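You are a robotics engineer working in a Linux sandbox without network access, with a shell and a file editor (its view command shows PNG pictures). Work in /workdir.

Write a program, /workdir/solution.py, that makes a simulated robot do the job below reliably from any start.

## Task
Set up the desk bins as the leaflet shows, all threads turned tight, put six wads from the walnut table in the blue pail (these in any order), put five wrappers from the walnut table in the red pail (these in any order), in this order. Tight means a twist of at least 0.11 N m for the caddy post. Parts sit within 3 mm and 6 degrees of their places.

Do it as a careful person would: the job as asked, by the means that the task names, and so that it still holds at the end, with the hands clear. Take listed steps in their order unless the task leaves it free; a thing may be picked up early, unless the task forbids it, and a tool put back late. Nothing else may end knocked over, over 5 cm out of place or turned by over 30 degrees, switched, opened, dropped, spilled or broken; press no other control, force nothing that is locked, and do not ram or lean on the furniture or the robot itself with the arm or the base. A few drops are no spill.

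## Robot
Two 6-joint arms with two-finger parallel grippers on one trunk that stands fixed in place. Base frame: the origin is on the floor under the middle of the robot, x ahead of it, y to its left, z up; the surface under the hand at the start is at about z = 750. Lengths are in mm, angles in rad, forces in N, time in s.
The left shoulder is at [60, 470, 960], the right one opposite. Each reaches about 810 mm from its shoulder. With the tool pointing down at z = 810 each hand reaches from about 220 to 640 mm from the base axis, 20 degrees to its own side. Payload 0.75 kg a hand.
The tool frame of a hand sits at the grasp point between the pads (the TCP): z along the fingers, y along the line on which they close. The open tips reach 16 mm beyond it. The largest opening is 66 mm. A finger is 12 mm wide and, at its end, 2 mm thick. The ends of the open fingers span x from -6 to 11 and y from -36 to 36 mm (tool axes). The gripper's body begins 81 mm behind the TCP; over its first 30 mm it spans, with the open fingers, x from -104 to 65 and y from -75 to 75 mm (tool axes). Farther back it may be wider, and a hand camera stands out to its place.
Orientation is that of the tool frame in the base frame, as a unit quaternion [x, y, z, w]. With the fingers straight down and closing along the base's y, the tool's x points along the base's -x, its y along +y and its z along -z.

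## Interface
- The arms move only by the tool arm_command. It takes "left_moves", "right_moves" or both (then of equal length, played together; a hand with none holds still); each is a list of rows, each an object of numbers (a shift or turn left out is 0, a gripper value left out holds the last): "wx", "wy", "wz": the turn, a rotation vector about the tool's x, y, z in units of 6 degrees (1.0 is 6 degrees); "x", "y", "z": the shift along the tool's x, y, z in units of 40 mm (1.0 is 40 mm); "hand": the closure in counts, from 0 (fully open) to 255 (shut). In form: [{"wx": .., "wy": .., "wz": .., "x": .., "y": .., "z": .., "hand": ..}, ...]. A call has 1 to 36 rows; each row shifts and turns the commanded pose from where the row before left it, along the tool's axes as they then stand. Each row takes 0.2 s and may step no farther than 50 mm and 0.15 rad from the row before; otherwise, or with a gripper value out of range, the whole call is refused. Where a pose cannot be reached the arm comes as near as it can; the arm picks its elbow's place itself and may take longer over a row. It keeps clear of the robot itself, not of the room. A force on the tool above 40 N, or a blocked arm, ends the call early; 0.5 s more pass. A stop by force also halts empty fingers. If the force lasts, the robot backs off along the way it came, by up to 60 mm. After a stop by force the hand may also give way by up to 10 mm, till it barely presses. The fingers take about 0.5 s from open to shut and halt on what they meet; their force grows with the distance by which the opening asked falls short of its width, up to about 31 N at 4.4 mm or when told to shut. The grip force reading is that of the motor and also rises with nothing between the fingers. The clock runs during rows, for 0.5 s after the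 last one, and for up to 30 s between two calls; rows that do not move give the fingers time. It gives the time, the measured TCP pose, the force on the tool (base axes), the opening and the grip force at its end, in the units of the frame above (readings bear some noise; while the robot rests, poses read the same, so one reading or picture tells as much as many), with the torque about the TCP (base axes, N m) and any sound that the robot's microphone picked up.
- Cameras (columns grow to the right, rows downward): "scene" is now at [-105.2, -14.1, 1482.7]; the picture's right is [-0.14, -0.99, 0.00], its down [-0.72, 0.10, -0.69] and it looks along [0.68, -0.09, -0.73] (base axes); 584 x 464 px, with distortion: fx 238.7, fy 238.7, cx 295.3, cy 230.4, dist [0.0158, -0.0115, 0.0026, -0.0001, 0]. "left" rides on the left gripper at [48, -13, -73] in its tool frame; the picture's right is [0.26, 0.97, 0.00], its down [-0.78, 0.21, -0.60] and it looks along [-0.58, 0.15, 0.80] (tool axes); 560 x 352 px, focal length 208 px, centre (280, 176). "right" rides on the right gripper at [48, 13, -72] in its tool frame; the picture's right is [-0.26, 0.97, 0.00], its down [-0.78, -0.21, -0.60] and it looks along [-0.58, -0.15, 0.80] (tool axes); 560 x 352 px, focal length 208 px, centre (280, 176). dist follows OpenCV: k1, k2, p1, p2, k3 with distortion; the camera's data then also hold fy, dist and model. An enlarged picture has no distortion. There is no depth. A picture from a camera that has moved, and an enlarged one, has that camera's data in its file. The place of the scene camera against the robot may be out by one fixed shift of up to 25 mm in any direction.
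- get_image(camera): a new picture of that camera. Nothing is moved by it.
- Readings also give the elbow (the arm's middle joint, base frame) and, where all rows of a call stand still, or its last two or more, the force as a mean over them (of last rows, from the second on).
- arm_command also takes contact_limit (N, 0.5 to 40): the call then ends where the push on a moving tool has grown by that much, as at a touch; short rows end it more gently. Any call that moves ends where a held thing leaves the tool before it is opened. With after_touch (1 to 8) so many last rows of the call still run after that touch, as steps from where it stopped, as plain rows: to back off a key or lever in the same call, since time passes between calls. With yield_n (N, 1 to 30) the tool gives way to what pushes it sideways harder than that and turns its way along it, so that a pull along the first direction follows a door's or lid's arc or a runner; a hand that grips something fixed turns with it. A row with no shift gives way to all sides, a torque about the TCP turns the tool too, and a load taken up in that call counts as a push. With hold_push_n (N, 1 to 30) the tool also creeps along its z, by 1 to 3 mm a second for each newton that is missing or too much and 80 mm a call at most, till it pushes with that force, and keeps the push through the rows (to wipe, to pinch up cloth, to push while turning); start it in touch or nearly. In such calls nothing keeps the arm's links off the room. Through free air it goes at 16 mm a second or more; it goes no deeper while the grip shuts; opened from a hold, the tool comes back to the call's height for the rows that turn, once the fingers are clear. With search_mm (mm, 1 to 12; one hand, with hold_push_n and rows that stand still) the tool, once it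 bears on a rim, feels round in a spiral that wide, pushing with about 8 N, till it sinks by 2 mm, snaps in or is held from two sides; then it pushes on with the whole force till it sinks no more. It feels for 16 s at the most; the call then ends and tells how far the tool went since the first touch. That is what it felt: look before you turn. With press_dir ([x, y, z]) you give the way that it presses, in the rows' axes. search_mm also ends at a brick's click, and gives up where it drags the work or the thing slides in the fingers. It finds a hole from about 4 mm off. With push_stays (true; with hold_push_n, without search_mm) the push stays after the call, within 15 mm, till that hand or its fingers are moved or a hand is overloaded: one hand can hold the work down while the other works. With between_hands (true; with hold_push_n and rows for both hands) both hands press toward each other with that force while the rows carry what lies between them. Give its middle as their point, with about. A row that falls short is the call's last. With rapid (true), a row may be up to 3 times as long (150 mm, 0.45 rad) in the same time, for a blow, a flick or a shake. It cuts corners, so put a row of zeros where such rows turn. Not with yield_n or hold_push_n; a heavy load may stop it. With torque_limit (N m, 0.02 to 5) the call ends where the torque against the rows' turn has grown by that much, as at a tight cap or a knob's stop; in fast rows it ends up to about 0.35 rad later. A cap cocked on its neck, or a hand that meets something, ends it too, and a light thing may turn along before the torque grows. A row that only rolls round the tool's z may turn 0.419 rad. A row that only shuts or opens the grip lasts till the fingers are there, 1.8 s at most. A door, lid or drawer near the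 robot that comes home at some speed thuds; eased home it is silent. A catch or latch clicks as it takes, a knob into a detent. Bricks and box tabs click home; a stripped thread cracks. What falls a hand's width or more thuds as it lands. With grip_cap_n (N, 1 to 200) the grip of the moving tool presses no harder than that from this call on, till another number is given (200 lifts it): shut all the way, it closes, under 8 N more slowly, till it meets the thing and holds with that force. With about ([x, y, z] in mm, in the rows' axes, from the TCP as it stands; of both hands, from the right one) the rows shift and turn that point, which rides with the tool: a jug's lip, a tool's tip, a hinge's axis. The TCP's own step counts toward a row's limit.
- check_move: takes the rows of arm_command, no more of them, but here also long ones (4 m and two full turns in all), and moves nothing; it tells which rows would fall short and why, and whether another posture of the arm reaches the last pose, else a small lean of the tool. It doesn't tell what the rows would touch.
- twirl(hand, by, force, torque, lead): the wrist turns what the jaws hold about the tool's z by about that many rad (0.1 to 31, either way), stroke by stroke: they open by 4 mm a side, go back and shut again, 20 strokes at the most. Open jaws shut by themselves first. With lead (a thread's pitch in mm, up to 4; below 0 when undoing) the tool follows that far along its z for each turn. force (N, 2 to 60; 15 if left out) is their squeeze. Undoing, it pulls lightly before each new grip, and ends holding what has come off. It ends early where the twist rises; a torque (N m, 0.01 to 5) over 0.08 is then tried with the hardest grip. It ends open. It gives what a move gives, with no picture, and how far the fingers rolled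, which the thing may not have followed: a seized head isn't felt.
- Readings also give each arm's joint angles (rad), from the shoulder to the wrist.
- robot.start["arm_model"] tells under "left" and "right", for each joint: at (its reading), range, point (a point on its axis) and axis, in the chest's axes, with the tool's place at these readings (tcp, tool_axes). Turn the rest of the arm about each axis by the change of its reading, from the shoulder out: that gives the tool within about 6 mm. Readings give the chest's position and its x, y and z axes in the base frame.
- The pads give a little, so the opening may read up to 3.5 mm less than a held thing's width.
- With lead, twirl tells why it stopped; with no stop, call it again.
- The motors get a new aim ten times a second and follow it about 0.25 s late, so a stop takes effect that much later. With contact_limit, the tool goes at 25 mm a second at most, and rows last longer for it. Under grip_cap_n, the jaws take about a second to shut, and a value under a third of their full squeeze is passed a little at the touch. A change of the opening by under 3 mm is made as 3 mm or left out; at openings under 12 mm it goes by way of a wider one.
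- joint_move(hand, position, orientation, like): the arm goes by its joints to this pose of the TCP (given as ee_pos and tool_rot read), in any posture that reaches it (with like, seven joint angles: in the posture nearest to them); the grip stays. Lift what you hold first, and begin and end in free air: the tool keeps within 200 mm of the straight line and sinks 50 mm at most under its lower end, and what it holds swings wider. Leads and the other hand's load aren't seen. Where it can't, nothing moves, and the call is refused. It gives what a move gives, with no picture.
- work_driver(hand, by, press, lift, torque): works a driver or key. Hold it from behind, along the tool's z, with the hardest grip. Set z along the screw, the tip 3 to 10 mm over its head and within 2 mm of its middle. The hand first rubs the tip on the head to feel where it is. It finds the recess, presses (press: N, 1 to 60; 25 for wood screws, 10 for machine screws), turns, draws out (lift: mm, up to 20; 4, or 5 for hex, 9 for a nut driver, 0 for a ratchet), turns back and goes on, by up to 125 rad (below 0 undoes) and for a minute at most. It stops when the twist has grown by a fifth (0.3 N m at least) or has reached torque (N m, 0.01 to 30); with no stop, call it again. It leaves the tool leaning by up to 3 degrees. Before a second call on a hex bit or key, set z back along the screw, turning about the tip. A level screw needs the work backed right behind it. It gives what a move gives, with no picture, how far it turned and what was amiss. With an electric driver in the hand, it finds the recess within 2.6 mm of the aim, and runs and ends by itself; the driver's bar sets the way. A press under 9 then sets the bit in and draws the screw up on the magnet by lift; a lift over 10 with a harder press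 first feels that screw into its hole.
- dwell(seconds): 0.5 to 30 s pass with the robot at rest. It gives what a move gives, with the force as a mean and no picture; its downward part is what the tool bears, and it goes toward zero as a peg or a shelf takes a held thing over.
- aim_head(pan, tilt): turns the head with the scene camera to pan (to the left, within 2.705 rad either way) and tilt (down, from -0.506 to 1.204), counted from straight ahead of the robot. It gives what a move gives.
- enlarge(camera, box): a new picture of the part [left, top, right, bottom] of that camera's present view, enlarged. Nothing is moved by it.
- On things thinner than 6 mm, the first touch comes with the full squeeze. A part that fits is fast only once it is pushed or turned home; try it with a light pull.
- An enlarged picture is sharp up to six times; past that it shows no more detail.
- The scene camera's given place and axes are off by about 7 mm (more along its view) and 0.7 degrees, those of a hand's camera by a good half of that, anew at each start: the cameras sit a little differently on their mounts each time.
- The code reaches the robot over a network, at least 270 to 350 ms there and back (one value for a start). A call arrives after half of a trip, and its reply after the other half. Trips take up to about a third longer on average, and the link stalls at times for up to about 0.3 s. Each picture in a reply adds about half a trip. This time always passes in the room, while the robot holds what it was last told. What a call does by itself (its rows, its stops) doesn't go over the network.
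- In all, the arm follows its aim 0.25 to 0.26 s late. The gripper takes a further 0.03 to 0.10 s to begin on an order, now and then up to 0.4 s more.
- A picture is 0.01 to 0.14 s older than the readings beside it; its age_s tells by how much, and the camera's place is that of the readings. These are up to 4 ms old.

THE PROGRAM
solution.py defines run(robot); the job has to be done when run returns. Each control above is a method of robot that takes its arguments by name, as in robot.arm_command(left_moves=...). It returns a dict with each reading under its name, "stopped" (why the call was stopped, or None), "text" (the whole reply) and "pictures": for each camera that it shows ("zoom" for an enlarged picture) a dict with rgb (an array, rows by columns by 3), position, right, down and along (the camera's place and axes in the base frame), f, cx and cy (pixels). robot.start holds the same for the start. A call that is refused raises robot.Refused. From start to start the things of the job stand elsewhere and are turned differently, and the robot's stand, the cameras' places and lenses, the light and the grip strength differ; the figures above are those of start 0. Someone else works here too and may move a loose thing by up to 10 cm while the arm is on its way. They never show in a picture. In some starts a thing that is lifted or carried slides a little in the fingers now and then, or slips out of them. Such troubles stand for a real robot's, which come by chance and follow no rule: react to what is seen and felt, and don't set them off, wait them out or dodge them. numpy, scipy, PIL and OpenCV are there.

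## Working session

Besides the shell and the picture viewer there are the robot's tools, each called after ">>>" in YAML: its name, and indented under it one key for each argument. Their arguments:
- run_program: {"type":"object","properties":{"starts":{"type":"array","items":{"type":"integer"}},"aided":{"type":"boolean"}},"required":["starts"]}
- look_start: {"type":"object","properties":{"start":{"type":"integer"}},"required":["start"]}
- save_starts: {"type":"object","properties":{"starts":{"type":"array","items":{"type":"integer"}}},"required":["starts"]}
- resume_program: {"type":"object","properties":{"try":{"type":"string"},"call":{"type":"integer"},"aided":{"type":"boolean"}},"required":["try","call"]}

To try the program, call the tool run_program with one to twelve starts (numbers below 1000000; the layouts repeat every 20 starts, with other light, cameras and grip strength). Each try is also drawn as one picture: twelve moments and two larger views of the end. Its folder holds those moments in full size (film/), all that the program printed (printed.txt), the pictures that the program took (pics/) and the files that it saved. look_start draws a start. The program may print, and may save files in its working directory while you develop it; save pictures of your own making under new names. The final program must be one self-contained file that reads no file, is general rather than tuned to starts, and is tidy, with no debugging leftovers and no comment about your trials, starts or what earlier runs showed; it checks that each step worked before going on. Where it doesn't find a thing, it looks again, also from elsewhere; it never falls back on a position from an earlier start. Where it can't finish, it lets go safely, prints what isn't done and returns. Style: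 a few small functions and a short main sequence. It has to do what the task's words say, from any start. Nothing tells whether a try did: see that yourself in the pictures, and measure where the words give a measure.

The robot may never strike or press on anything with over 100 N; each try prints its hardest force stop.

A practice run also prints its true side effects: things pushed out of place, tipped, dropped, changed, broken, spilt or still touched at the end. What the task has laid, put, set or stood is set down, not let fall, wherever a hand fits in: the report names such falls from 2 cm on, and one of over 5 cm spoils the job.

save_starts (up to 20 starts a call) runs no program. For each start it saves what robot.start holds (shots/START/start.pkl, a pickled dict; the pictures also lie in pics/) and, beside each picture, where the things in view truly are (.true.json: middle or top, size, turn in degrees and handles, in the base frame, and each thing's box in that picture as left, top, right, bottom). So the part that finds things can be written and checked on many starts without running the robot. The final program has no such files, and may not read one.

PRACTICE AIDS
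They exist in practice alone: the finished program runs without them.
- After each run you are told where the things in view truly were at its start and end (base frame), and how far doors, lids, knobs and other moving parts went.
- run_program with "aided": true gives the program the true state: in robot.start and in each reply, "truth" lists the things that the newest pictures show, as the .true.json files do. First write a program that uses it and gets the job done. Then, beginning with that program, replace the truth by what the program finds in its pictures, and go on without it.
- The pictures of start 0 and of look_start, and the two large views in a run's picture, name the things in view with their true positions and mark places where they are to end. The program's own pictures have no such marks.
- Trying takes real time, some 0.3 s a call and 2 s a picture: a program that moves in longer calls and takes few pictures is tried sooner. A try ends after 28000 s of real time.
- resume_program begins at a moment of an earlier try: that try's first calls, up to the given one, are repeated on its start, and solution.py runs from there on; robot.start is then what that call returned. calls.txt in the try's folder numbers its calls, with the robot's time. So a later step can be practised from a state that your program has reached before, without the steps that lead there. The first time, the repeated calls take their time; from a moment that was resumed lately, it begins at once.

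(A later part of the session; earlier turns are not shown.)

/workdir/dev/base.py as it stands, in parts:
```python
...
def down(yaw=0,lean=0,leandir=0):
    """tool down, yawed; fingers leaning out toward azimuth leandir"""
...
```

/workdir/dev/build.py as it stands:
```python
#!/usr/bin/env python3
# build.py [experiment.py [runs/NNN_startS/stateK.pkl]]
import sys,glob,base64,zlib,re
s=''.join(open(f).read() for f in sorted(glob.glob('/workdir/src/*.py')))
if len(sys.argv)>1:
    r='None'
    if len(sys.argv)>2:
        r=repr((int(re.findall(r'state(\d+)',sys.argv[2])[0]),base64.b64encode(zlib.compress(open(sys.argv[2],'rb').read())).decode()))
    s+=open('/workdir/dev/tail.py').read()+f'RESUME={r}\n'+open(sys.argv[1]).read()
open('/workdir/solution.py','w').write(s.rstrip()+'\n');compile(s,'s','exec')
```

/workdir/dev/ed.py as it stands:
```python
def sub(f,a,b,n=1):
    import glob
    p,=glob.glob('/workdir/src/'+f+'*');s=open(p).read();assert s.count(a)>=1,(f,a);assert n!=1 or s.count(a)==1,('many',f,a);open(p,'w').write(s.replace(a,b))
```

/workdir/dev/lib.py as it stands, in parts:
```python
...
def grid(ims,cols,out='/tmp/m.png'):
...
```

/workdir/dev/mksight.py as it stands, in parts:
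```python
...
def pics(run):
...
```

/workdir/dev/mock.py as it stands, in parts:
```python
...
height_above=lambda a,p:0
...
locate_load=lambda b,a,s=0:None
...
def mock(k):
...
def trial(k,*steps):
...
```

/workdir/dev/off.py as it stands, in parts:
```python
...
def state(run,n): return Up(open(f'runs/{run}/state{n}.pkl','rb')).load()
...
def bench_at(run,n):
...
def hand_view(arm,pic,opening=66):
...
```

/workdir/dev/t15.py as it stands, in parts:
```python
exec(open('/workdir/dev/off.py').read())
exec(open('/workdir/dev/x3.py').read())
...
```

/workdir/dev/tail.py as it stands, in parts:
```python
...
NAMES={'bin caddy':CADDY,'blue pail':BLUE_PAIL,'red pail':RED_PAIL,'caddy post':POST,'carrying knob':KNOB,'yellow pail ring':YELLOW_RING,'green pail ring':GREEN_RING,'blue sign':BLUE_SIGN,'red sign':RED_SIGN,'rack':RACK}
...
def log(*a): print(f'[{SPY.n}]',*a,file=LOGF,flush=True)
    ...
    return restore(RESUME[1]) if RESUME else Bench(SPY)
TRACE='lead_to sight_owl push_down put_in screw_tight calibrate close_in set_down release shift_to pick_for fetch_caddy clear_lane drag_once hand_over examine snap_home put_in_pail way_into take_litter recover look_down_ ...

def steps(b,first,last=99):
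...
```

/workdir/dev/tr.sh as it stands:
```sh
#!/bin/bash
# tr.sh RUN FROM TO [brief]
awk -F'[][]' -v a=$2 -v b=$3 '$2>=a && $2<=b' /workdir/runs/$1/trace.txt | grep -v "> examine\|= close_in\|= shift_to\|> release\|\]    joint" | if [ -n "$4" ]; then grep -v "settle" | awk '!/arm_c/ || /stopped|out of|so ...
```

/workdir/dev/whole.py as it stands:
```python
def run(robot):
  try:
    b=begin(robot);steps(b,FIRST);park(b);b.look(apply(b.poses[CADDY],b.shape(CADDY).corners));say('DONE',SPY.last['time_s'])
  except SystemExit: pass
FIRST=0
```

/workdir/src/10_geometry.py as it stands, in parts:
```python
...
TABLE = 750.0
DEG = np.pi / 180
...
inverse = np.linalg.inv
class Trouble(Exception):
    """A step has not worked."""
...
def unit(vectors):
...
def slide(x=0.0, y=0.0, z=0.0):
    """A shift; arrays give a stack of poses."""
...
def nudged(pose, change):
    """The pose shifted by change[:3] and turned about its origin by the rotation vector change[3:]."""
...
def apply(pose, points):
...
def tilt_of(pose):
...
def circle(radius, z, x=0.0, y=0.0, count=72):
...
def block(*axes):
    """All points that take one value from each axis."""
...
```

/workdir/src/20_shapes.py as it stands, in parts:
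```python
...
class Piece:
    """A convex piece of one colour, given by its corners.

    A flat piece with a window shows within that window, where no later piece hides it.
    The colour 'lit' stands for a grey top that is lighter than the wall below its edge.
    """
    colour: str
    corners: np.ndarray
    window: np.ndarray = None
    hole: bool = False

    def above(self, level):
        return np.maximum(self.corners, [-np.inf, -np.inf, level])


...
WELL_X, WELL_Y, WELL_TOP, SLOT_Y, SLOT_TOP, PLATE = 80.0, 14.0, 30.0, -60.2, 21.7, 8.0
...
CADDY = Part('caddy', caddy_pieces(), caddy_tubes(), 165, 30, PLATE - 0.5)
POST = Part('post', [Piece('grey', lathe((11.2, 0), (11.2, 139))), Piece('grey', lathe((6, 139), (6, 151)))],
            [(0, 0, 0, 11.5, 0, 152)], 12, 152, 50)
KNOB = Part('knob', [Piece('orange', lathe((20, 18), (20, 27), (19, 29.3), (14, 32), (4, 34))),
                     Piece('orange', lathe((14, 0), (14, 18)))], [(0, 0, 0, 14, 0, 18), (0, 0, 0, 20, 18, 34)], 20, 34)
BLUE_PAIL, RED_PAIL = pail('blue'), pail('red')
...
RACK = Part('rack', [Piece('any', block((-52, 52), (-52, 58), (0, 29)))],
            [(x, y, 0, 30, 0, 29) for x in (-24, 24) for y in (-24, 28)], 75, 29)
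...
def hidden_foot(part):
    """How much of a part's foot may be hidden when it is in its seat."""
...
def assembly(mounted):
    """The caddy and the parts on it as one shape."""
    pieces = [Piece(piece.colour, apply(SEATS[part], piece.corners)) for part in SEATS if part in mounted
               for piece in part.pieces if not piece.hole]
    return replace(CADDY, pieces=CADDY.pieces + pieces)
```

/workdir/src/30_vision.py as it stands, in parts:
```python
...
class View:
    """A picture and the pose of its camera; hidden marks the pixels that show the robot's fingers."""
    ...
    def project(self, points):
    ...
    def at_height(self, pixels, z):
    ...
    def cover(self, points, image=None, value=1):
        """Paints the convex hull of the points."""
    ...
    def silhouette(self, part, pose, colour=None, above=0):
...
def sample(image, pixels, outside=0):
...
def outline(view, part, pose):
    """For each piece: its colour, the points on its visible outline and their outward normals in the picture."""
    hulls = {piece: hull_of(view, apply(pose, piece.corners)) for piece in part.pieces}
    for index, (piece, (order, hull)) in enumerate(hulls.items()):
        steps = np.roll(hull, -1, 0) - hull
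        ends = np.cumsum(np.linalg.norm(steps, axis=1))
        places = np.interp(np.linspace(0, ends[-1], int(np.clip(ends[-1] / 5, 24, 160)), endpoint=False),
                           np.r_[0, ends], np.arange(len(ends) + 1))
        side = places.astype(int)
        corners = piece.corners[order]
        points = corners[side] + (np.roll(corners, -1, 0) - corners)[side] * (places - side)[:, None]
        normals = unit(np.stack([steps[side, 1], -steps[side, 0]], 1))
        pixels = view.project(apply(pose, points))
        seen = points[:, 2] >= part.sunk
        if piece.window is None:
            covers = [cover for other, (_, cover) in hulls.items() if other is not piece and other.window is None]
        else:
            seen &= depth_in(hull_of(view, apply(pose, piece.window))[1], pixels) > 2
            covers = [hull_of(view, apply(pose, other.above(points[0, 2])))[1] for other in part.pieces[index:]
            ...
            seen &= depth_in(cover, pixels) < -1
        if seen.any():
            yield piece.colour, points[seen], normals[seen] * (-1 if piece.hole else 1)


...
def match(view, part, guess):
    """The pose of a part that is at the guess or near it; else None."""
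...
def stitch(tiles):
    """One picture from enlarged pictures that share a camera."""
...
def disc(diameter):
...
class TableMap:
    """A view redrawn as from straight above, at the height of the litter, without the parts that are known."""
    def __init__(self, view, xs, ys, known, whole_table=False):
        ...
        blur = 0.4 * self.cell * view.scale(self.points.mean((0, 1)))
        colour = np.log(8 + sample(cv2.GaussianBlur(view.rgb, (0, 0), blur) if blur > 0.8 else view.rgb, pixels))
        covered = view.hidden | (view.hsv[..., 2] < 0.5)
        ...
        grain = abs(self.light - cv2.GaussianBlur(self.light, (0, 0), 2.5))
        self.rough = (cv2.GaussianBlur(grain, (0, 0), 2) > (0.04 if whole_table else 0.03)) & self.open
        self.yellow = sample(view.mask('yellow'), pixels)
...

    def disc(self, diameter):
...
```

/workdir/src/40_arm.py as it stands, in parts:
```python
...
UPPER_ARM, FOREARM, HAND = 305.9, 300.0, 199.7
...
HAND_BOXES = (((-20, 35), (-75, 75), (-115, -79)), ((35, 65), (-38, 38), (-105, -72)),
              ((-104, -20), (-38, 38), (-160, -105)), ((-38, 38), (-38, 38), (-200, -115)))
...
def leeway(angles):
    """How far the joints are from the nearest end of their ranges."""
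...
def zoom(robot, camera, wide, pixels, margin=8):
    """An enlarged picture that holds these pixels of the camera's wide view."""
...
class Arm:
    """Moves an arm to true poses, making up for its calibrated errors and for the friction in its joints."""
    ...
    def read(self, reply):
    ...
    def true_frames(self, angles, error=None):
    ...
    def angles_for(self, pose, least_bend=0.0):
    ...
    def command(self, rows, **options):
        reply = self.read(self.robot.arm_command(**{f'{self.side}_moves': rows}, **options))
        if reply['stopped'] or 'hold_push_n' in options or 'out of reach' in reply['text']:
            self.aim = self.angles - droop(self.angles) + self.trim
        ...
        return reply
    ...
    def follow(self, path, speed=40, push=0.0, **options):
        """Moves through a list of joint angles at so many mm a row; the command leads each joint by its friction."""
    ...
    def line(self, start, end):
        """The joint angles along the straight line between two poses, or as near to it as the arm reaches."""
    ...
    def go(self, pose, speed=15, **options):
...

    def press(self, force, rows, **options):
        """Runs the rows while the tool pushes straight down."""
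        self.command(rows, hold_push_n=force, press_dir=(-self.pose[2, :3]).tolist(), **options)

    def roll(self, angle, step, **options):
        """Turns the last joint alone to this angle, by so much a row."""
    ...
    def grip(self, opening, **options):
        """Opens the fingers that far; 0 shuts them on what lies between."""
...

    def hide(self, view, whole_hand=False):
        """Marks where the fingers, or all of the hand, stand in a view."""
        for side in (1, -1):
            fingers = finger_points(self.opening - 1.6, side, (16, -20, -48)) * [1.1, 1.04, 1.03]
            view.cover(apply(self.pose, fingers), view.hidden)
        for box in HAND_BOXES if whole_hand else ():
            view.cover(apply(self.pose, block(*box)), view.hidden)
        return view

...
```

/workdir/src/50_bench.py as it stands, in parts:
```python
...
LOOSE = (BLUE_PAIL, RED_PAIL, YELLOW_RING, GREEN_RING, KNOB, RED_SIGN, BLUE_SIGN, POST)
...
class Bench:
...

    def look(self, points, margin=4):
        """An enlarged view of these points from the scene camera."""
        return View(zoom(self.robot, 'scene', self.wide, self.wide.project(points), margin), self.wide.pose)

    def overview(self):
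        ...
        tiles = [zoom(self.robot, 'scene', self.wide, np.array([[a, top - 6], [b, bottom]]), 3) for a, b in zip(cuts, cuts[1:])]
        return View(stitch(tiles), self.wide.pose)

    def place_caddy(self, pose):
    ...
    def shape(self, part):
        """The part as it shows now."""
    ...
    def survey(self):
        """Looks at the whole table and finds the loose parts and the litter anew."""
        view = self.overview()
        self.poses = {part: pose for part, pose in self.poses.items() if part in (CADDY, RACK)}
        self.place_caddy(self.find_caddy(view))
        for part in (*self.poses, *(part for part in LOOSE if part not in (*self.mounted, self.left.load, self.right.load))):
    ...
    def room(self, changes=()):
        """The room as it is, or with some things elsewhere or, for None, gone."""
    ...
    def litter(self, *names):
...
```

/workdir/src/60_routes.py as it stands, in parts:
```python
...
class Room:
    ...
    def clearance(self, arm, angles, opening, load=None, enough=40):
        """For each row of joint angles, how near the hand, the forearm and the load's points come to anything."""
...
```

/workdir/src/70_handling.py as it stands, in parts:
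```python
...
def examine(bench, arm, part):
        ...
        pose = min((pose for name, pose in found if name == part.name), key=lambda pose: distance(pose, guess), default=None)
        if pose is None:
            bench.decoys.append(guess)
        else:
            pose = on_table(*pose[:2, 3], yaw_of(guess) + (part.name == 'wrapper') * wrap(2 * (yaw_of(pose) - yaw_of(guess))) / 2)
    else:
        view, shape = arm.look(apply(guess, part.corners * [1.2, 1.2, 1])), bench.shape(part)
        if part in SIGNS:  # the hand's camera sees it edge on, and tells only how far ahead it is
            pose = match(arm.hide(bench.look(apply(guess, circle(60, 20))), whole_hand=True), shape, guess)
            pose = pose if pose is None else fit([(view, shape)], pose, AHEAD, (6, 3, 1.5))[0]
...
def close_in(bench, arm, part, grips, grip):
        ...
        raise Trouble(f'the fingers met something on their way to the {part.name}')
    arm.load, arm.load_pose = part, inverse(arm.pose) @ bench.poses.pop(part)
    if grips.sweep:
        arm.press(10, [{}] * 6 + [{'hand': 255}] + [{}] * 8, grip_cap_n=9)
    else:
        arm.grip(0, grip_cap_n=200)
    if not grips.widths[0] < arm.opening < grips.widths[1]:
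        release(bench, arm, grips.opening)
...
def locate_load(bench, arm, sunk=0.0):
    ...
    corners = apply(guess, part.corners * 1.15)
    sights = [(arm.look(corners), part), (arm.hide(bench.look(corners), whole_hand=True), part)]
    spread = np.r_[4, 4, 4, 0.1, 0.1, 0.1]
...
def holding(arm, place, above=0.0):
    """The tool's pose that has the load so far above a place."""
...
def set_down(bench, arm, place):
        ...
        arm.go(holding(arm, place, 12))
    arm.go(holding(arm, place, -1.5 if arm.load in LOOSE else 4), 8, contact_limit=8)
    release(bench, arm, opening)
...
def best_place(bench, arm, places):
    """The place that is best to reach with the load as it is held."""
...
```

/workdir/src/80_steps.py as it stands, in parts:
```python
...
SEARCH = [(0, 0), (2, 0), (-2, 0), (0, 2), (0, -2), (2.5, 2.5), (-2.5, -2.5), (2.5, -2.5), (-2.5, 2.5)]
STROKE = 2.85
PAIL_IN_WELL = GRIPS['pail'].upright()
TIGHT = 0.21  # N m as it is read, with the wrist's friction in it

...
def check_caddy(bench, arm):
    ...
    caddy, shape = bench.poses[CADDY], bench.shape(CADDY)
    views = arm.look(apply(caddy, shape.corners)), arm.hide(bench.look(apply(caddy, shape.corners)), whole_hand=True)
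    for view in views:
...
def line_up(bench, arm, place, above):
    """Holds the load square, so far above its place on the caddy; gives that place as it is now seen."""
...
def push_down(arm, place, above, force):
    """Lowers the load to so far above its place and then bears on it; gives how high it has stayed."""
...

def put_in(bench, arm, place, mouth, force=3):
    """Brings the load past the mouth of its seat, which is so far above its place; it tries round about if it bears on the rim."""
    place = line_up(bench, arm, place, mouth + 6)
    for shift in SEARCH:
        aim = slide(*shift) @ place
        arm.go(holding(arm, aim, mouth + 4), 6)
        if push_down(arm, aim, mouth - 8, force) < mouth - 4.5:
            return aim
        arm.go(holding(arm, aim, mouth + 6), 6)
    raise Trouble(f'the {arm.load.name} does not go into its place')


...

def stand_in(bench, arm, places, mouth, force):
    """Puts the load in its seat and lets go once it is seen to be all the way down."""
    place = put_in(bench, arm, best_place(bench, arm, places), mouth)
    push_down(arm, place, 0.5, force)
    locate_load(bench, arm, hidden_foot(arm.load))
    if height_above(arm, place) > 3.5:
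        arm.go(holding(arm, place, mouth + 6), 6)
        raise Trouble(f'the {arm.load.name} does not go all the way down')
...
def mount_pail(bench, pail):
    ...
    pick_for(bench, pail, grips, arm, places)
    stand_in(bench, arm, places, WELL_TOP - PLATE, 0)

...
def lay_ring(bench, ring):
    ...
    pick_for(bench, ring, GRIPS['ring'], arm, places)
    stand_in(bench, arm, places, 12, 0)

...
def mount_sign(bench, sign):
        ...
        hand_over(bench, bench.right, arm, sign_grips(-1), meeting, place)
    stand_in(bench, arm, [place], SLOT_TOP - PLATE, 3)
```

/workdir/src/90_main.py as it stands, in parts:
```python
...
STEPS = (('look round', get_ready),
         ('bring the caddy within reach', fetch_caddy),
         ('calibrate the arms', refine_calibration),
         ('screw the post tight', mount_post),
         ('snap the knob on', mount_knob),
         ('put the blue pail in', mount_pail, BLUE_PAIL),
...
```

View /tmp/m.png

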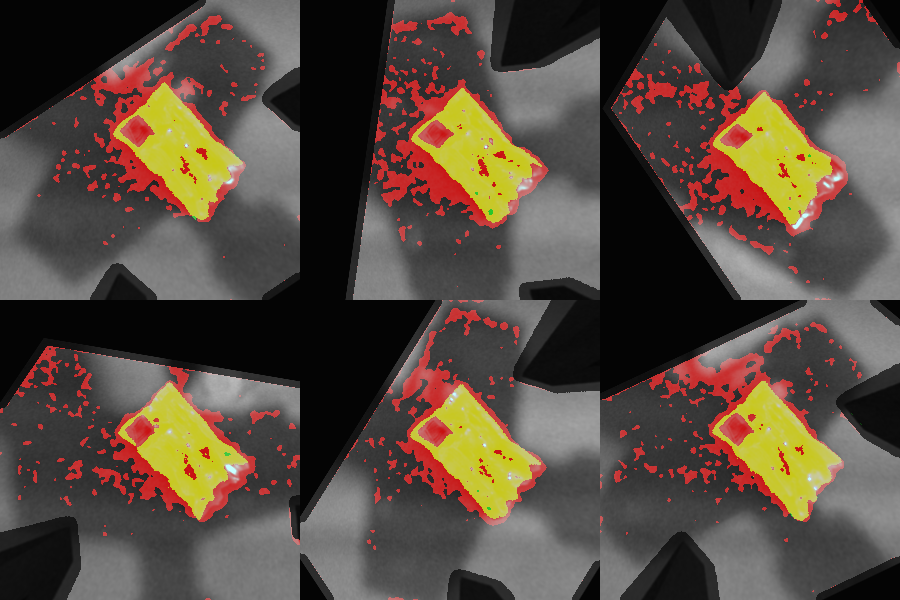

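```bash
cd /workdir && cat > dev/mklit.py <<'E'
exec(open('/workdir/dev/off.py').read())
import re
D=[]
for d in sys.argv[1:]:
    run=os.path.basename(d);L=[(int(m[1]),m[2],m[3]) for l in open(d+'/trace.txt') for m in [re.match(r'\[(\d+)\] = examine (\w+) (wad|wrapper)',l)] if m]
    S=sorted(int(re.findall(r'state(\d+)',f)[0]) for f in glob.glob(d+'/state*.pkl'))
    if not L or not S: continue
    P=pics(run)
    for c,side,name in L:
        b=bench_at(run,max([s for s in S if s<=c],default=S[0]));v=hand_view(getattr(b,side),P[c]);g=v.at_height(np.array(v.rgb.shape[1::-1])/2,TABLE+10)
        D.append((run,c,name,P[c],v.pose,cv2.imencode('.png',v.hidden)[1],g,{p.name:q for p,q in b.kit().items()}))
pickle.dump(D,open('dev/lit.pkl','wb'));print(len(D))
E
python3 dev/mklit.py runs/049_* runs/048_* runs/028_*
cat > dev/tlit.py <<'E'
exec(open('/workdir/dev/off.py').read())
D=pickle.load(open('dev/lit.pkl','rb'));BY={p.name:p for p in NAMES.values()};ims=[]
for run,c,name,pic,pose,h,g,kit in D[int(sys.argv[1]):int(sys.argv[2])]:
    v=View(pic,pose);v.hidden=cv2.imdecode(h,0);m=TableMap(v,g[0]+np.array([-75,75]),g[1]+np.array([-75,75]),{BY[n]:q for n,q in kit.items()})
    im=np.clip(255*(sample(v.rgb,v.project(m.points))[...,::-1]/255)**.6,0,255).astype(np.uint8).copy();im[m.open==0]//=2
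    im[cv2.morphologyEx(m.rough.astype(np.uint8),cv2.MORPH_GRADIENT,disc(3))>0]=(0,0,255)
    for n,p in m.litter():
        q=lambda x:tuple(int(k) for k in((apply(p,x)-m.points[0,0])[1::-1]/m.cell))
        cv2.line(im,q([-30,0,0]),q([30,0,0]),(255,0,0) if n=='wad' else (0,255,0),3);cv2.line(im,q([0,-15,0]),q([0,15,0]),(255,0,0) if n=='wad' else (0,255,0),3)
    im=cv2.resize(im[30:-30,30:-30],(150,150),interpolation=cv2.INTER_AREA);cv2.putText(im,f'{run[9:]}:{c}',(2,12),0,.4,(255,255,255),1);ims.append(im)
grid(ims,9)
E
python3 - <<'E'
exec(open('/workdir/dev/ed.py').read())
sub('30','''        colour = np.log(8 + sample(cv2.GaussianBlur(view.rgb, (0, 0), blur) if blur > 0.8 else view.rgb, pixels))''','''        colour = np.log((8 if whole_table else 30) + sample(cv2.GaussianBlur(view.rgb, (0, 0), blur) if blur > 0.8 else view.rgb, pixels))''')
sub('30','(0.04 if whole_table else 0.03)','(0.04 if whole_table else 0.025)')
E
python3 dev/tlit.py 0 72
```

```text
73
```

View /tmp/m.png

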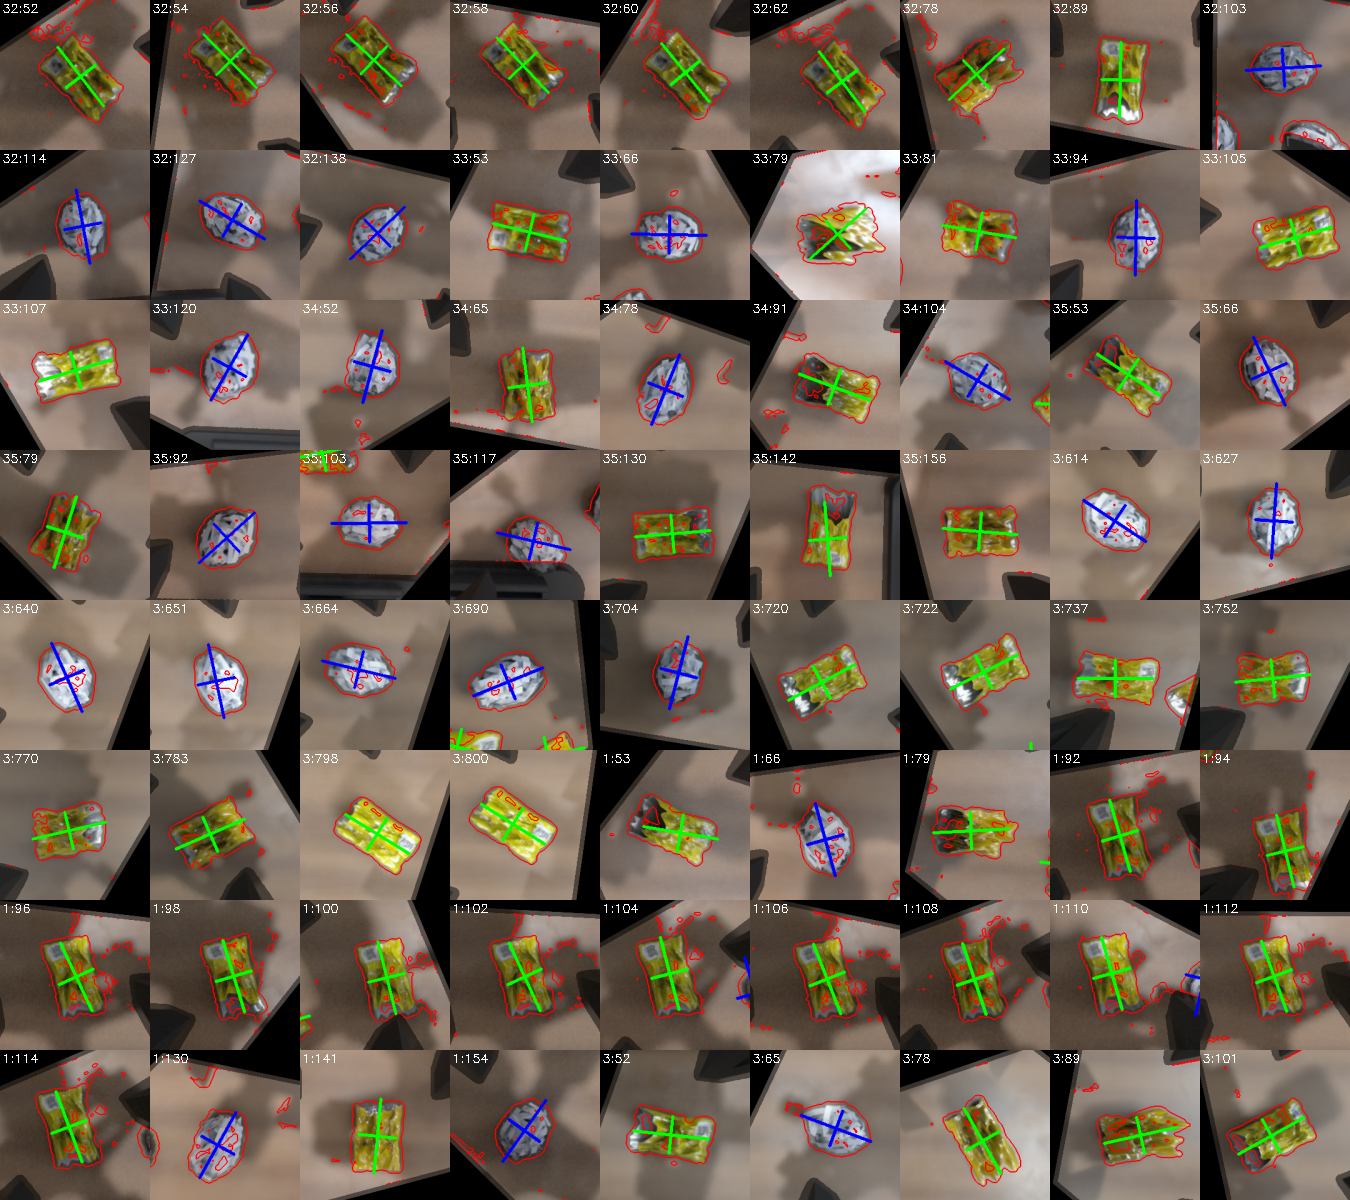

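```bash
cd /workdir && python3 - <<'E'
exec(open('/workdir/dev/ed.py').read())
# loose parts only cover
sub('20','''    The colour 'lit' stands for a grey top that is lighter than the wall below its edge.
''','''    The colour 'lit' stands for a grey top that is lighter than the wall below its edge;
    a 'cover' hides what is behind it, but its own outline is not relied on.
''')
sub('20','''    """The caddy and the parts on it as one shape."""
    pieces = [Piece(piece.colour, apply(SEATS[part], piece.corners)) for part in SEATS if part in mounted
               for piece in part.pieces if not piece.hole]
''','''    """The caddy and the parts on it as one shape; those that have play in their seats only cover it."""
    pieces = [Piece(piece.colour if part in (POST, KNOB) else 'cover', apply(SEATS[part], piece.corners))
              for part in SEATS if part in mounted for piece in part.pieces if not piece.hole]
''')
sub('30','''        if seen.any():
            yield''','''        if seen.any() and piece.colour != 'cover':
            yield''')
# hiding the arms
sub('40','''    def hide(self, view, whole_hand=False):
        """Marks where the fingers, or all of the hand, stand in a view."""
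''','''    def hide(self, view, whole_arm=False):
        """Marks where the fingers, or all of the arm, stand in a view."""
''')
sub('40','''        for box in HAND_BOXES if whole_hand else ():
            view.cover(apply(self.pose, block(*box)), view.hidden)
''','''        if whole_arm:
            frames = self.true_frames(self.angles)
            for pose, box in [(frames[-1], box) for box in HAND_BOXES] + [(frames[2], ((-42, 42), (-42, 42), (0, FOREARM + 40)))]:
                view.cover(apply(pose, block(*box)), view.hidden)
''')
sub('50','''        return View(zoom(self.robot, 'scene', self.wide, self.wide.project(points), margin), self.wide.pose)
''','''        return self.scene_view(zoom(self.robot, 'scene', self.wide, self.wide.project(points), margin))
''')
sub('50','''        return View(stitch(tiles), self.wide.pose)
''','''        return self.scene_view(stitch(tiles))
''')
sub('50','''    def look(self, points, margin=4):''','''    def scene_view(self, picture):
        view = View(picture, self.wide.pose)
        for arm in self.arms:
            arm.hide(view, whole_arm=True)
        return view

    def look(self, points, margin=4):''')
sub('50','''        self.poses = {part: pose for part, pose in self.poses.items() if part in (CADDY, RACK)}
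''','''        self.poses = {part: pose for part, pose in self.poses.items() if part not in (self.left.load, self.right.load)
                      and (part in (CADDY, RACK) or (view.silhouette(part, pose) & view.hidden).any())}
''')
sub('50','''finds the loose parts and the litter anew."""''','''finds the loose parts and the litter anew, but for what an arm hides."""''')
sub('70','''match(arm.hide(bench.look(apply(guess, circle(60, 20))), whole_hand=True), shape, guess)''','''match(bench.look(apply(guess, circle(60, 20))), shape, guess)''')
sub('70','''(arm.hide(bench.look(corners), whole_hand=True), part)''','''(bench.look(corners), part)''')
sub('80','''arm.hide(bench.look(apply(caddy, shape.corners)), whole_hand=True)''','''bench.look(apply(caddy, shape.corners))''')
sub('70','''    if pose is None:
        raise Trouble(f'the {part.name} is no longer where it was')
''','''    if pose is None:
        if part is not CADDY:
            del bench.poses[part]
        raise Trouble(f'the {part.name} is no longer where it was')
''')
# no creeping press
sub('40','''    def press(self, force, rows, **options):
        """Runs the rows while the tool pushes straight down."""
        self.command(rows, hold_push_n=force, press_dir=(-self.pose[2, :3]).tolist(), **options)

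''','')
sub('40',''' or 'hold_push_n' in options or ''',''' or ''')
sub('70','''    arm.load, arm.load_pose = part, inverse(arm.pose) @ bench.poses.pop(part)
    if grips.sweep:
        arm.press(10, [{}] * 6 + [{'hand': 255}] + [{}] * 8, grip_cap_n=9)
    else:
        arm.grip(0, grip_cap_n=200)
''','''    if grips.sweep:
        arm.follow([arm.angles_for(tool)], 4, push=10)
    arm.load, arm.load_pose = part, inverse(arm.pose) @ bench.poses.pop(part)
    arm.grip(0, grip_cap_n=9 if grips.sweep else 200)
''')
sub('70','''-1.5 if arm.load in LOOSE else 4)''','''-1.5 if arm.load in LOOSE else 7)''')
# hooking in
sub('80','''def put_in(bench, arm, place, mouth, force=3):
    """Brings the load past the mouth of its seat, which is so far above its place; it tries round about if it bears on the rim."""
    place = line_up(bench, arm, place, mouth + 6)
    for shift in SEARCH:
        aim = slide(*shift) @ place
        arm.go(holding(arm, aim, mouth + 4), 6)
        if push_down(arm, aim, mouth - 8, force) < mouth - 4.5:
            return aim
        arm.go(holding(arm, aim, mouth + 6), 6)
    raise Trouble(f'the {arm.load.name} does not go into its place')
''','''def put_in(bench, arm, place, mouth, force=3, depth=8):
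    """Brings the load past the mouth of its seat, which is so far above its place; it tries round about if it bears on the rim.

    Gives the place where it has gone in.
    """
    place = line_up(bench, arm, place, mouth + 6)
    for shift in SEARCH:
        aim = slide(*shift) @ place
        arm.go(holding(arm, aim, mouth + 4), 6)
        if push_down(arm, aim, mouth - depth, force) < mouth - depth + 3.5:
            return aim
        arm.go(holding(arm, aim, mouth + 6), 6)
    raise Trouble(f'the {arm.load.name} does not go into its place')


def hook_in(bench, arm, place, mouth, aside):
    """Puts the held side of the load in first, so far aside; then draws it against the seat's wall and levels it."""
    outward = unit(inverse(arm.load_pose)[:3, 3] * [1, 1, 0])
    low = arm.load.radius * np.sin(TIP)
    tipped = nudged(slide(z=low), np.r_[aside * outward, TIP * np.cross([0, 0, 1], outward)])
    place = put_in(bench, arm, place @ tipped, mouth, 2, 6) @ inverse(tipped)
    drawn = slide(*-0.5 * aside * outward)
    arm.go(holding(arm, place @ drawn @ slide(*-aside * outward) @ tipped, mouth - 6), 3)
    arm.go(holding(arm, place @ drawn, mouth - 6), 3)
    return place
''')
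sub('80','''def stand_in(bench, arm, places, mouth, force):
    """Puts the load in its seat and lets go once it is seen to be all the way down."""
    place = put_in(bench, arm, best_place(bench, arm, places), mouth)
    push_down(arm, place, 0.5, force)
    locate_load(bench, arm, hidden_foot(arm.load))
    if height_above(arm, place) > 3.5:
''','''def stand_in(bench, arm, places, mouth, aside=0):
    """Puts the load in its seat, by hooking it in if it is to go aside, and lets go once it is seen to be down."""
    place = best_place(bench, arm, places)
    place = hook_in(bench, arm, place, mouth, aside) if aside else put_in(bench, arm, place, mouth)
    push_down(arm, place, 1, 0)
    locate_load(bench, arm, hidden_foot(arm.load))
    if height_above(arm, place) + arm.load.radius * tilt_of(arm.pose @ arm.load_pose) > 9:
''')
sub('80','WELL_TOP - PLATE, 0)','WELL_TOP - PLATE)')
sub('80','stand_in(bench, arm, places, 12, 0)','stand_in(bench, arm, places, 12, 3)')
sub('80','SLOT_TOP - PLATE, 3)','SLOT_TOP - PLATE, -3)')
sub('80','STROKE = 2.85\n','STROKE = 2.85\nTIP = 8 * DEG\n')
E
sed -i 's/^Arm.press=.*$//' dev/mock.py
sed -i "s/^TRACE='lead_to/TRACE='hook_in lead_to/" dev/tail.py
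cat > /tmp/t.py <<'E'
exec(open('/workdir/dev/mock.py').read())
_f=Arm.follow
def f(s,path,*a,**k):
    path=np.reshape(path,(-1,6))
    if ON: print('   ',s.side,s.load.name,'leeway %.2f'%leeway(path).min(),'gap %.1f'%B.room({BLUE_PAIL:None,RED_PAIL:None} if 'ring' in s.load.name else {}).clearance(s,path,s.opening).min(),path[-1])
    return _f(s,path,*a,**k)
Arm.follow=f;ON=False
_h=hook_in
def hook_in(b,*a):
    global ON,B
    ON,B=True,b;r=_h(b,*a);ON=False;return r
trial(2,fetch_caddy,*[lambda b,s=s:(s[1](b,*s[2:])) for s in STEPS[3:15]])
E
python3 /tmp/t.py
```

```text
    left yellow ring leeway 0.24 gap 27.0 [-1.08  0.49  1.5   0.12  0.95  0.18]
    left yellow ring leeway 0.69 gap 40.0 [-1.09  0.53  1.47  0.12  0.94  0.17]
    left yellow ring leeway 0.69 gap 40.0 [-1.09  0.53  1.47  0.12  0.94  0.17]
    left yellow ring leeway 0.69 gap 40.0 [-1.09  0.53  1.47  0.12  0.94  0.16]
    left yellow ring leeway 0.66 gap 40.0 [-1.09  0.55  1.49  0.12  0.91  0.16]
    left yellow ring leeway 0.66 gap 40.0 [-1.09  0.55  1.49  0.12  0.91  0.16]
    left yellow ring leeway 0.66 gap 40.0 [-1.08  0.55  1.48  0.12  0.91  0.17]
    left yellow ring leeway 0.71 gap 39.9 [-1.02  0.57  1.45 -0.06  0.96  0.32]
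    right green ring leeway -0.06 gap 27.0 [ 1.08  0.49  1.5  -0.12  0.95 -0.18]
    right green ring leeway 0.69 gap 40.0 [ 1.09  0.53  1.47 -0.12  0.94 -0.17]
    right green ring leeway 0.69 gap 40.0 [ 1.09  0.53  1.47 -0.12  0.94 -0.17]
    right green ring leeway 0.69 gap 40.0 [ 1.09  0.53  1.47 -0.12  0.94 -0.16]
    right green ring leeway 0.66 gap 40.0 [ 1.09  0.55  1.49 -0.12  0.91 -0.16]
    right green ring leeway 0.66 gap 40.0 [ 1.09  0.55  1.49 -0.12  0.91 -0.16]
    right green ring leeway 0.66 gap 40.0 [ 1.08  0.55  1.48 -0.12  0.91 -0.17]
    right green ring leeway 0.71 gap 39.9 [ 1.02  0.57  1.45  0.06  0.96 -0.32]
    right red sign leeway 0.17 gap 12.6 [ 0.69  0.64  2.21  2.12  0.95 -2.87]
    right red sign leeway 0.18 gap 9.2 [ 0.7   0.7   2.15  2.12  0.94 -2.86]
    right red sign leeway 0.18 gap 9.2 [ 0.7   0.7   2.15  2.12  0.94 -2.86]
    right red sign leeway 0.17 gap 9.3 [ 0.7   0.71  2.14  2.13  0.95 -2.87]
    right red sign leeway 0.14 gap 11.0 [ 0.7   0.74  2.14  2.15  0.96 -2.9 ]
    right red sign leeway 0.14 gap 11.0 [ 0.7   0.74  2.14  2.15  0.96 -2.9 ]
    right red sign leeway 0.14 gap 13.2 [ 0.69  0.74  2.15  2.14  0.97 -2.9 ]
    right red sign leeway 0.28 gap 7.4 [ 0.74  0.67  2.12  2.06  0.77 -2.76]
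ook_in
  File "<string>", line 1500, in put_in
  File "<string>", line 1478, in line_up
  File "<string>", line 1005, in park
  File "<string>", line 996, in travel
  File "/tmp/t.py", line 5, in f
    if ON: print('   ',s.side,s.load.name,'leeway %.2f'%leeway(path).min(),'gap %.1f'%B.room({BLUE_PAIL:None,RED_PAIL:None} if 'ring' in s.load.name else {}).clearance(s,path,s.opening).min(),path[-1])
                              ^^^^^^^^^^^
AttributeError: 'NoneType' object has no attribute 'name'
```

```bash
cd /workdir && cat > dev/rs.sh <<'E'
#!/bin/bash
# rs.sh RUN STATE FIRST [LAST]
sed "s/^FIRST=0/FIRST=$3/; s/steps(b,FIRST)/steps(b,FIRST,${4:-99})/" dev/whole.py > /tmp/x.py; python3 dev/build.py /tmp/x.py runs/$1/state$2.pkl
E
chmod +x dev/rs.sh; dev/rs.sh 049_start34 472 9 15
```

```text
(no output)
```

>>> resume_program:
  try: "049_start34"
  call: 472

```text
start 34: the program ran to its end; ended at 1348 s after 307 calls; force stops 0; side effects: none; picture: runs/050_start34/film.png
truly, at the start (base frame, mm): bin caddy middle [573.0, 38.0, 765.0], turned -92.0 degrees; blue pail middle [645.0, 327.0, 810.0], turned 91.0 degrees; blue sign middle [438.0, -366.0, 779.0], turned -84.0 degrees; red pail middle [560.0, -215.0, 810.0], turned -4.0 degrees; red sign middle [403.0, -370.0, 779.0], turned -84.0 degrees; caddy post middle [473.0, -362.0, 834.0], turned 96.0 degrees; carrying knob middle [351.0, 572.0, 767.0], turned 28.0 degrees; yellow pail ring middle [600.0, 507.0, 758.0], turned 136.0 degrees; green pail ring middle [776.0, -394.0, 758.0], turned -101.0 degrees; wad middle [300.0, 153.0, 763.0], turned -23.0 degrees; wad middle [591.0, -398.0, 763.0], turned 127.0 degrees; wad middle [424.0, -92.0, 763.0], turned -6.0 degrees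; wad middle [416.0, -221.0, 762.0], turned 161.0 degrees; wad middle [418.0, 202.0, 762.0], turned 58.0 degrees; wad middle [403.0, 474.0, 761.0], turned -167.0 degrees; wrapper middle [353.0, 360.0, 760.0], turned -68.0 degrees
truly, at the end (base frame, mm): bin caddy middle [327.0, 7.0, 765.0], turned -94.0 degrees; blue pail middle [345.0, 87.0, 818.0], turned -81.0 degrees; blue sign middle [436.0, -366.0, 779.0], turned -84.0 degrees; red pail middle [337.0, -76.0, 818.0], turned -93.0 degrees; red sign middle [261.0, -68.0, 779.0], turned -94.0 degrees; caddy post middle [341.0, 6.0, 842.0], turned 1.0 degrees; carrying knob middle [341.0, 6.0, 923.0], turned -6.0 degrees; yellow pail ring middle [345.0, 87.0, 874.0], turned -169.0 degrees; green pail ring middle [337.0, -76.0, 874.0], turned 14.0 degrees; wad middle [290.0, 318.0, 763.0], turned -24.0 degrees; blue pail top [345.0, 87.0, 762.0], turned -81.0 degrees; wad middle [341.0, 274.0, 763.0], turned 82.0 degrees; wad middle [287.0, 235.0, 762.0], turned 59.0 degrees; wad middle [416.0, -221.0, 762.0], turned 161.0 degrees; wad middle [403.0, 474.0, 761.0], turned -167.0 degrees; wrapper middle [310.0, -277.0, 760.0], turned -178.0 degrees
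[511] trouble lay_ring yellow ring : the yellow ring does not go all the way down
[534] trouble lay_ring yellow ring : the yellow ring does not go all the way down
[557] trouble lay_ring yellow ring : the yellow ring does not go all the way down
[578] trouble lay_ring yellow ring : the yellow ring does not go all the way down
[599] trouble lay_ring yellow ring : the yellow ring does not go all the way down
[747] trouble mount_sign blue sign : the blue sign is not to be seen
[751] trouble mount_sign blue sign : the blue sign is not to be seen
[755] trouble mount_sign blue sign : the blue sign is not to be seen
[759] trouble mount_sign blue sign : the blue sign is not to be seen
[763] trouble mount_sign blue sign : the blue sign is not to be seen
[767] trouble mount_sign blue sign : the blue sign is not to be seen
[771] trouble mount_sign blue sign : the blue sign is not to be seen
[775] trouble mount_sign blue sign : the blue sign is not to be seen
[779] FAILED attempt Trouble('the blue sign is not to be seen')
```

```bash
cd /workdir && dev/tr.sh 050_start34 481 534 | cut -c1-150 | grep -v "push_down"; W=420 python3 dev/pic.py 050_start34:f510,f533,f556 3
```

```text
[481] arm_c l n=4 p=[550.1 541.6 797.9] F=[0.6 0.6 2.1] w=34.0 t=938.2
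[481] settle [-0.7 0.5 1. 0.3 0.2 0. ] -> [-0.7 0.5 1. 0.3 0.2 0. ] 0
[482] arm_c l n=4 {'contact_limit': 10} p=[549.2 535.9 769.7] F=[1.4 0.2 1.7] w=34.0 t=940.3
[483] arm_c l n=1 {'grip_cap_n': 200} p=[548.8 534.8 768.2] F=[-3.6 0.1 3.7] w=9.5 t=941.7
[484] arm_c l n=6 p=[547.7 534.5 780. ] F=[ 1.5 0.8 -2.8] w=9.5 t=943.8
[484] > hook_in left <[359.6 88.9 866. ] y-33.1 t0.0> 12 3
[484] > put_in left <[358.2 91.5 874.8] y-32.9 t8.0> 12 2 6
[485] arm_c l n=27 p=[307.1 156.8 913.7] F=[0.1 0.1 1.7] w=9.5 t=950.2
[487] fit yellow ring <[358.3 103.4 905.6] y-32.8 t8.6> d [ 1.5 0. 2.4 -0.5 -0.2 -0. ] share 0.95
[489] fit caddy <[341.2 9.9 750. ] y-93.1 t0.0> d [-0.1 0.2 0. 0. 0. 0. ] share 0.75
[490] arm_c l n=2 p=[305. 145.8 899.9] F=[-2.9 2.6 -0.1] w=9.5 t=953.7
[491] arm_c l n=11 p=[305.6 146.5 900. ] F=[-0.5 1.1 -1.4] w=9.5 t=956.8
[492] arm_c l n=11 p=[306.7 143.9 901.1] F=[ 1. -0.2 -1.3] w=9.5 t=959.9
[493] arm_c l n=11 p=[306.9 146.2 901.4] F=[-2.2 1.1 -0.6] w=9.5 t=963.0
[493] settle [-1.4 0.4 -0.6 0.1 0. 0. ] -> [ 0.5 0.8 0.9 -0.1 -0. -0.2] 3
[494] arm_c l n=2 p=[305.8 145.5 898. ] F=[0.6 0.2 1.4] w=9.5 t=964.3
[495] arm_c l n=3 p=[306. 145.6 892.9] F=[-4.5 7.8 16.1] w=9.5 t=965.9
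[496] arm_c l n=2 p=[306.2 145.4 892.8] F=[-3.2 5.2 17.4] w=9.5 t=967.1
[497] arm_c l n=5 p=[306.7 145.3 899.1] F=[-0.1 -0.4 -2.5] w=9.5 t=969.0
[498] arm_c l n=3 p=[307.6 146. 896.5] F=[-3.2 2.8 -0.1] w=9.5 t=970.5
[499] arm_c l n=4 p=[308.3 145.4 892.9] F=[-3.4 4.2 18.5] w=9.5 t=972.1
[500] arm_c l n=2 p=[308.3 144.9 892.8] F=[-3.9 5.5 20.6] w=9.5 t=973.5
[501] arm_c l n=5 p=[307. 146.1 897.8] F=[ 0.8 -0.5 -3.7] w=9.5 t=975.4
[502] arm_c l n=2 p=[303.7 144.5 897.7] F=[ 3.8 -2.9 -1.1] w=9.5 t=976.7
[503] arm_c l n=5 p=[304.1 145.4 887.3] F=[0.3 0.2 2.3] w=9.5 t=978.5
[504] arm_c l n=2 p=[304. 145.7 887.2] F=[ 2.4 -2.7 -1.8] w=9.5 t=979.8
[504] = put_in left <[358.2 91.5 874.8] y-32.9 t8.0> 12 2 6 -> <[356.1 91.7 874.8] y-32.9 t8.0> 0.4s
[505] arm_c l n=4 p=[305.7 142.7 887.2] F=[-4.6 6.5 1.3] w=9.2 t=981.4
[506] arm_c l n=2 p=[306.4 142. 887.1] F=[-3.1 5.6 3.4] w=9.0 t=982.7
[506] = hook_in left <[359.6 88.9 866. ] y-33.1 t0.0> 12 3 -> <[357.5 89. 866. ] y-33.1 t0.0> 0.4s
[507] arm_c l n=3 p=[306.3 143.7 884.2] F=[-4.2 8. 13.9] w=8.8 t=984.3
[508] arm_c l n=2 p=[305.8 144.3 882.9] F=[-4.4 7. 11.6] w=8.8 t=985.6
[510] fit yellow ring <[356.5 92.2 876.7] y-32.2 t9.1> d [-0.7 -0.8 9.8 -7.7 -6.2 -0. ] share 0.99
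[511] arm_c l n=4 p=[307.9 141.2 895.5] F=[-3.1 3.6 -1.4] w=8.8 t=988.5
[511] ## trouble lay_ring yellow ring : the yellow ring does not go all the way down
[511] checkpoint trouble 511
[511] > recover
[512] arm_c l n=1 p=[308. 140.9 895.8] F=[-3.1 3.7 -0.2] w=8.8 t=989.6
[516] fit caddy <[341.5 9.1 750. ] y-93.1 t0.0> d [ 0.3 -0.8 0. 0. 0. -0. ] share 0.66
[516] > pick_for yellow ring . left a(12, 4, 4)
[516] > hook_in left <[359.9 88.2 866. ] y-33.1 t0.0> 12 3
[516] > put_in left <[358.5 90.9 874.8] y-32.9 t8.0> 12 2 6
[517] arm_c l n=7 p=[307. 156.6 906.6] F=[ 1.3 -0.8 1.1] w=9.0 t=995.2
[519] fit yellow ring <[356.5 104.3 897.5] y-32.9 t5.8> d [-0.7 1.3 -2.4 2.8 -0.5 0. ] share 0.99
[521] fit caddy <[341.5 9.2 750. ] y-93.1 t0.0> d [-0. 0.1 0. 0. 0. 0. ] share 0.66
[522] arm_c l n=2 p=[308.1 144.8 895.3] F=[-2.8 3. -0.3] w=9.0 t=998.8
[523] arm_c l n=11 p=[307. 145. 896.] F=[ 0.3 0.2 -1.3] w=9.0 t=1001.8
[524] arm_c l n=11 p=[308.6 145.5 899.8] F=[-1.3 2.1 -0.8] w=9.0 t=1004.9
[524] settle [-0.7 -0.1 -3.6 0.4 0.2 0.3] -> [-0.2 0.6 0.9 -0. -0.3 0.1] 2
[525] arm_c l n=2 p=[308.9 144.7 896. ] F=[-3.7 3.1 0.6] w=9.0 t=1006.1
[526] arm_c l n=4 p=[309.2 145.8 886.8] F=[0.2 0.3 3.1] w=9.0 t=1007.7
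[527] arm_c l n=2 p=[309.5 146.1 886.4] F=[-3.6 3.1 0.5] w=9.0 t=1009.0
[527] = put_in left <[358.5 90.9 874.8] y-32.9 t8.0> 12 2 6 -> <[358.5 91. 874.8] y-32.9 t8.0> 0.5s
[528] arm_c l n=3 p=[311.5 144.2 888. ] F=[-8.1 10.6 6.7] w=8.8 t=1010.4
[529] arm_c l n=4 p=[312.8 143.5 887.6] F=[-7.9 8.3 7.3] w=8.8 t=1012.1
[529] = hook_in left <[359.9 88.2 866. ] y-33.1 t0.0> 12 3 -> <[359.8 88.3 866. ] y-33.1 t0.0> 0.5s
[530] arm_c l n=4 p=[312. 144.4 886.2] F=[-4.4 8. 14.3] w=8.5 t=1013.8
[531] arm_c l n=3 p=[311.8 144.6 885.5] F=[-5.9 9.3 15.4] w=8.5 t=1015.3
[533] fit yellow ring <[360. 92.2 876.9] y-32.9 t5.3> d [-0.7 -0.2 5.6 -5.6 -1.7 -0. ] share 0.99
[534] arm_c l n=4 p=[312.3 140.7 894.7] F=[-3.2 3.6 -1. ] w=8.5 t=1018.0
[534] ## trouble lay_ring yellow ring : the yellow ring does not go all the way down
[534] checkpoint trouble 534
[534] > recover
```

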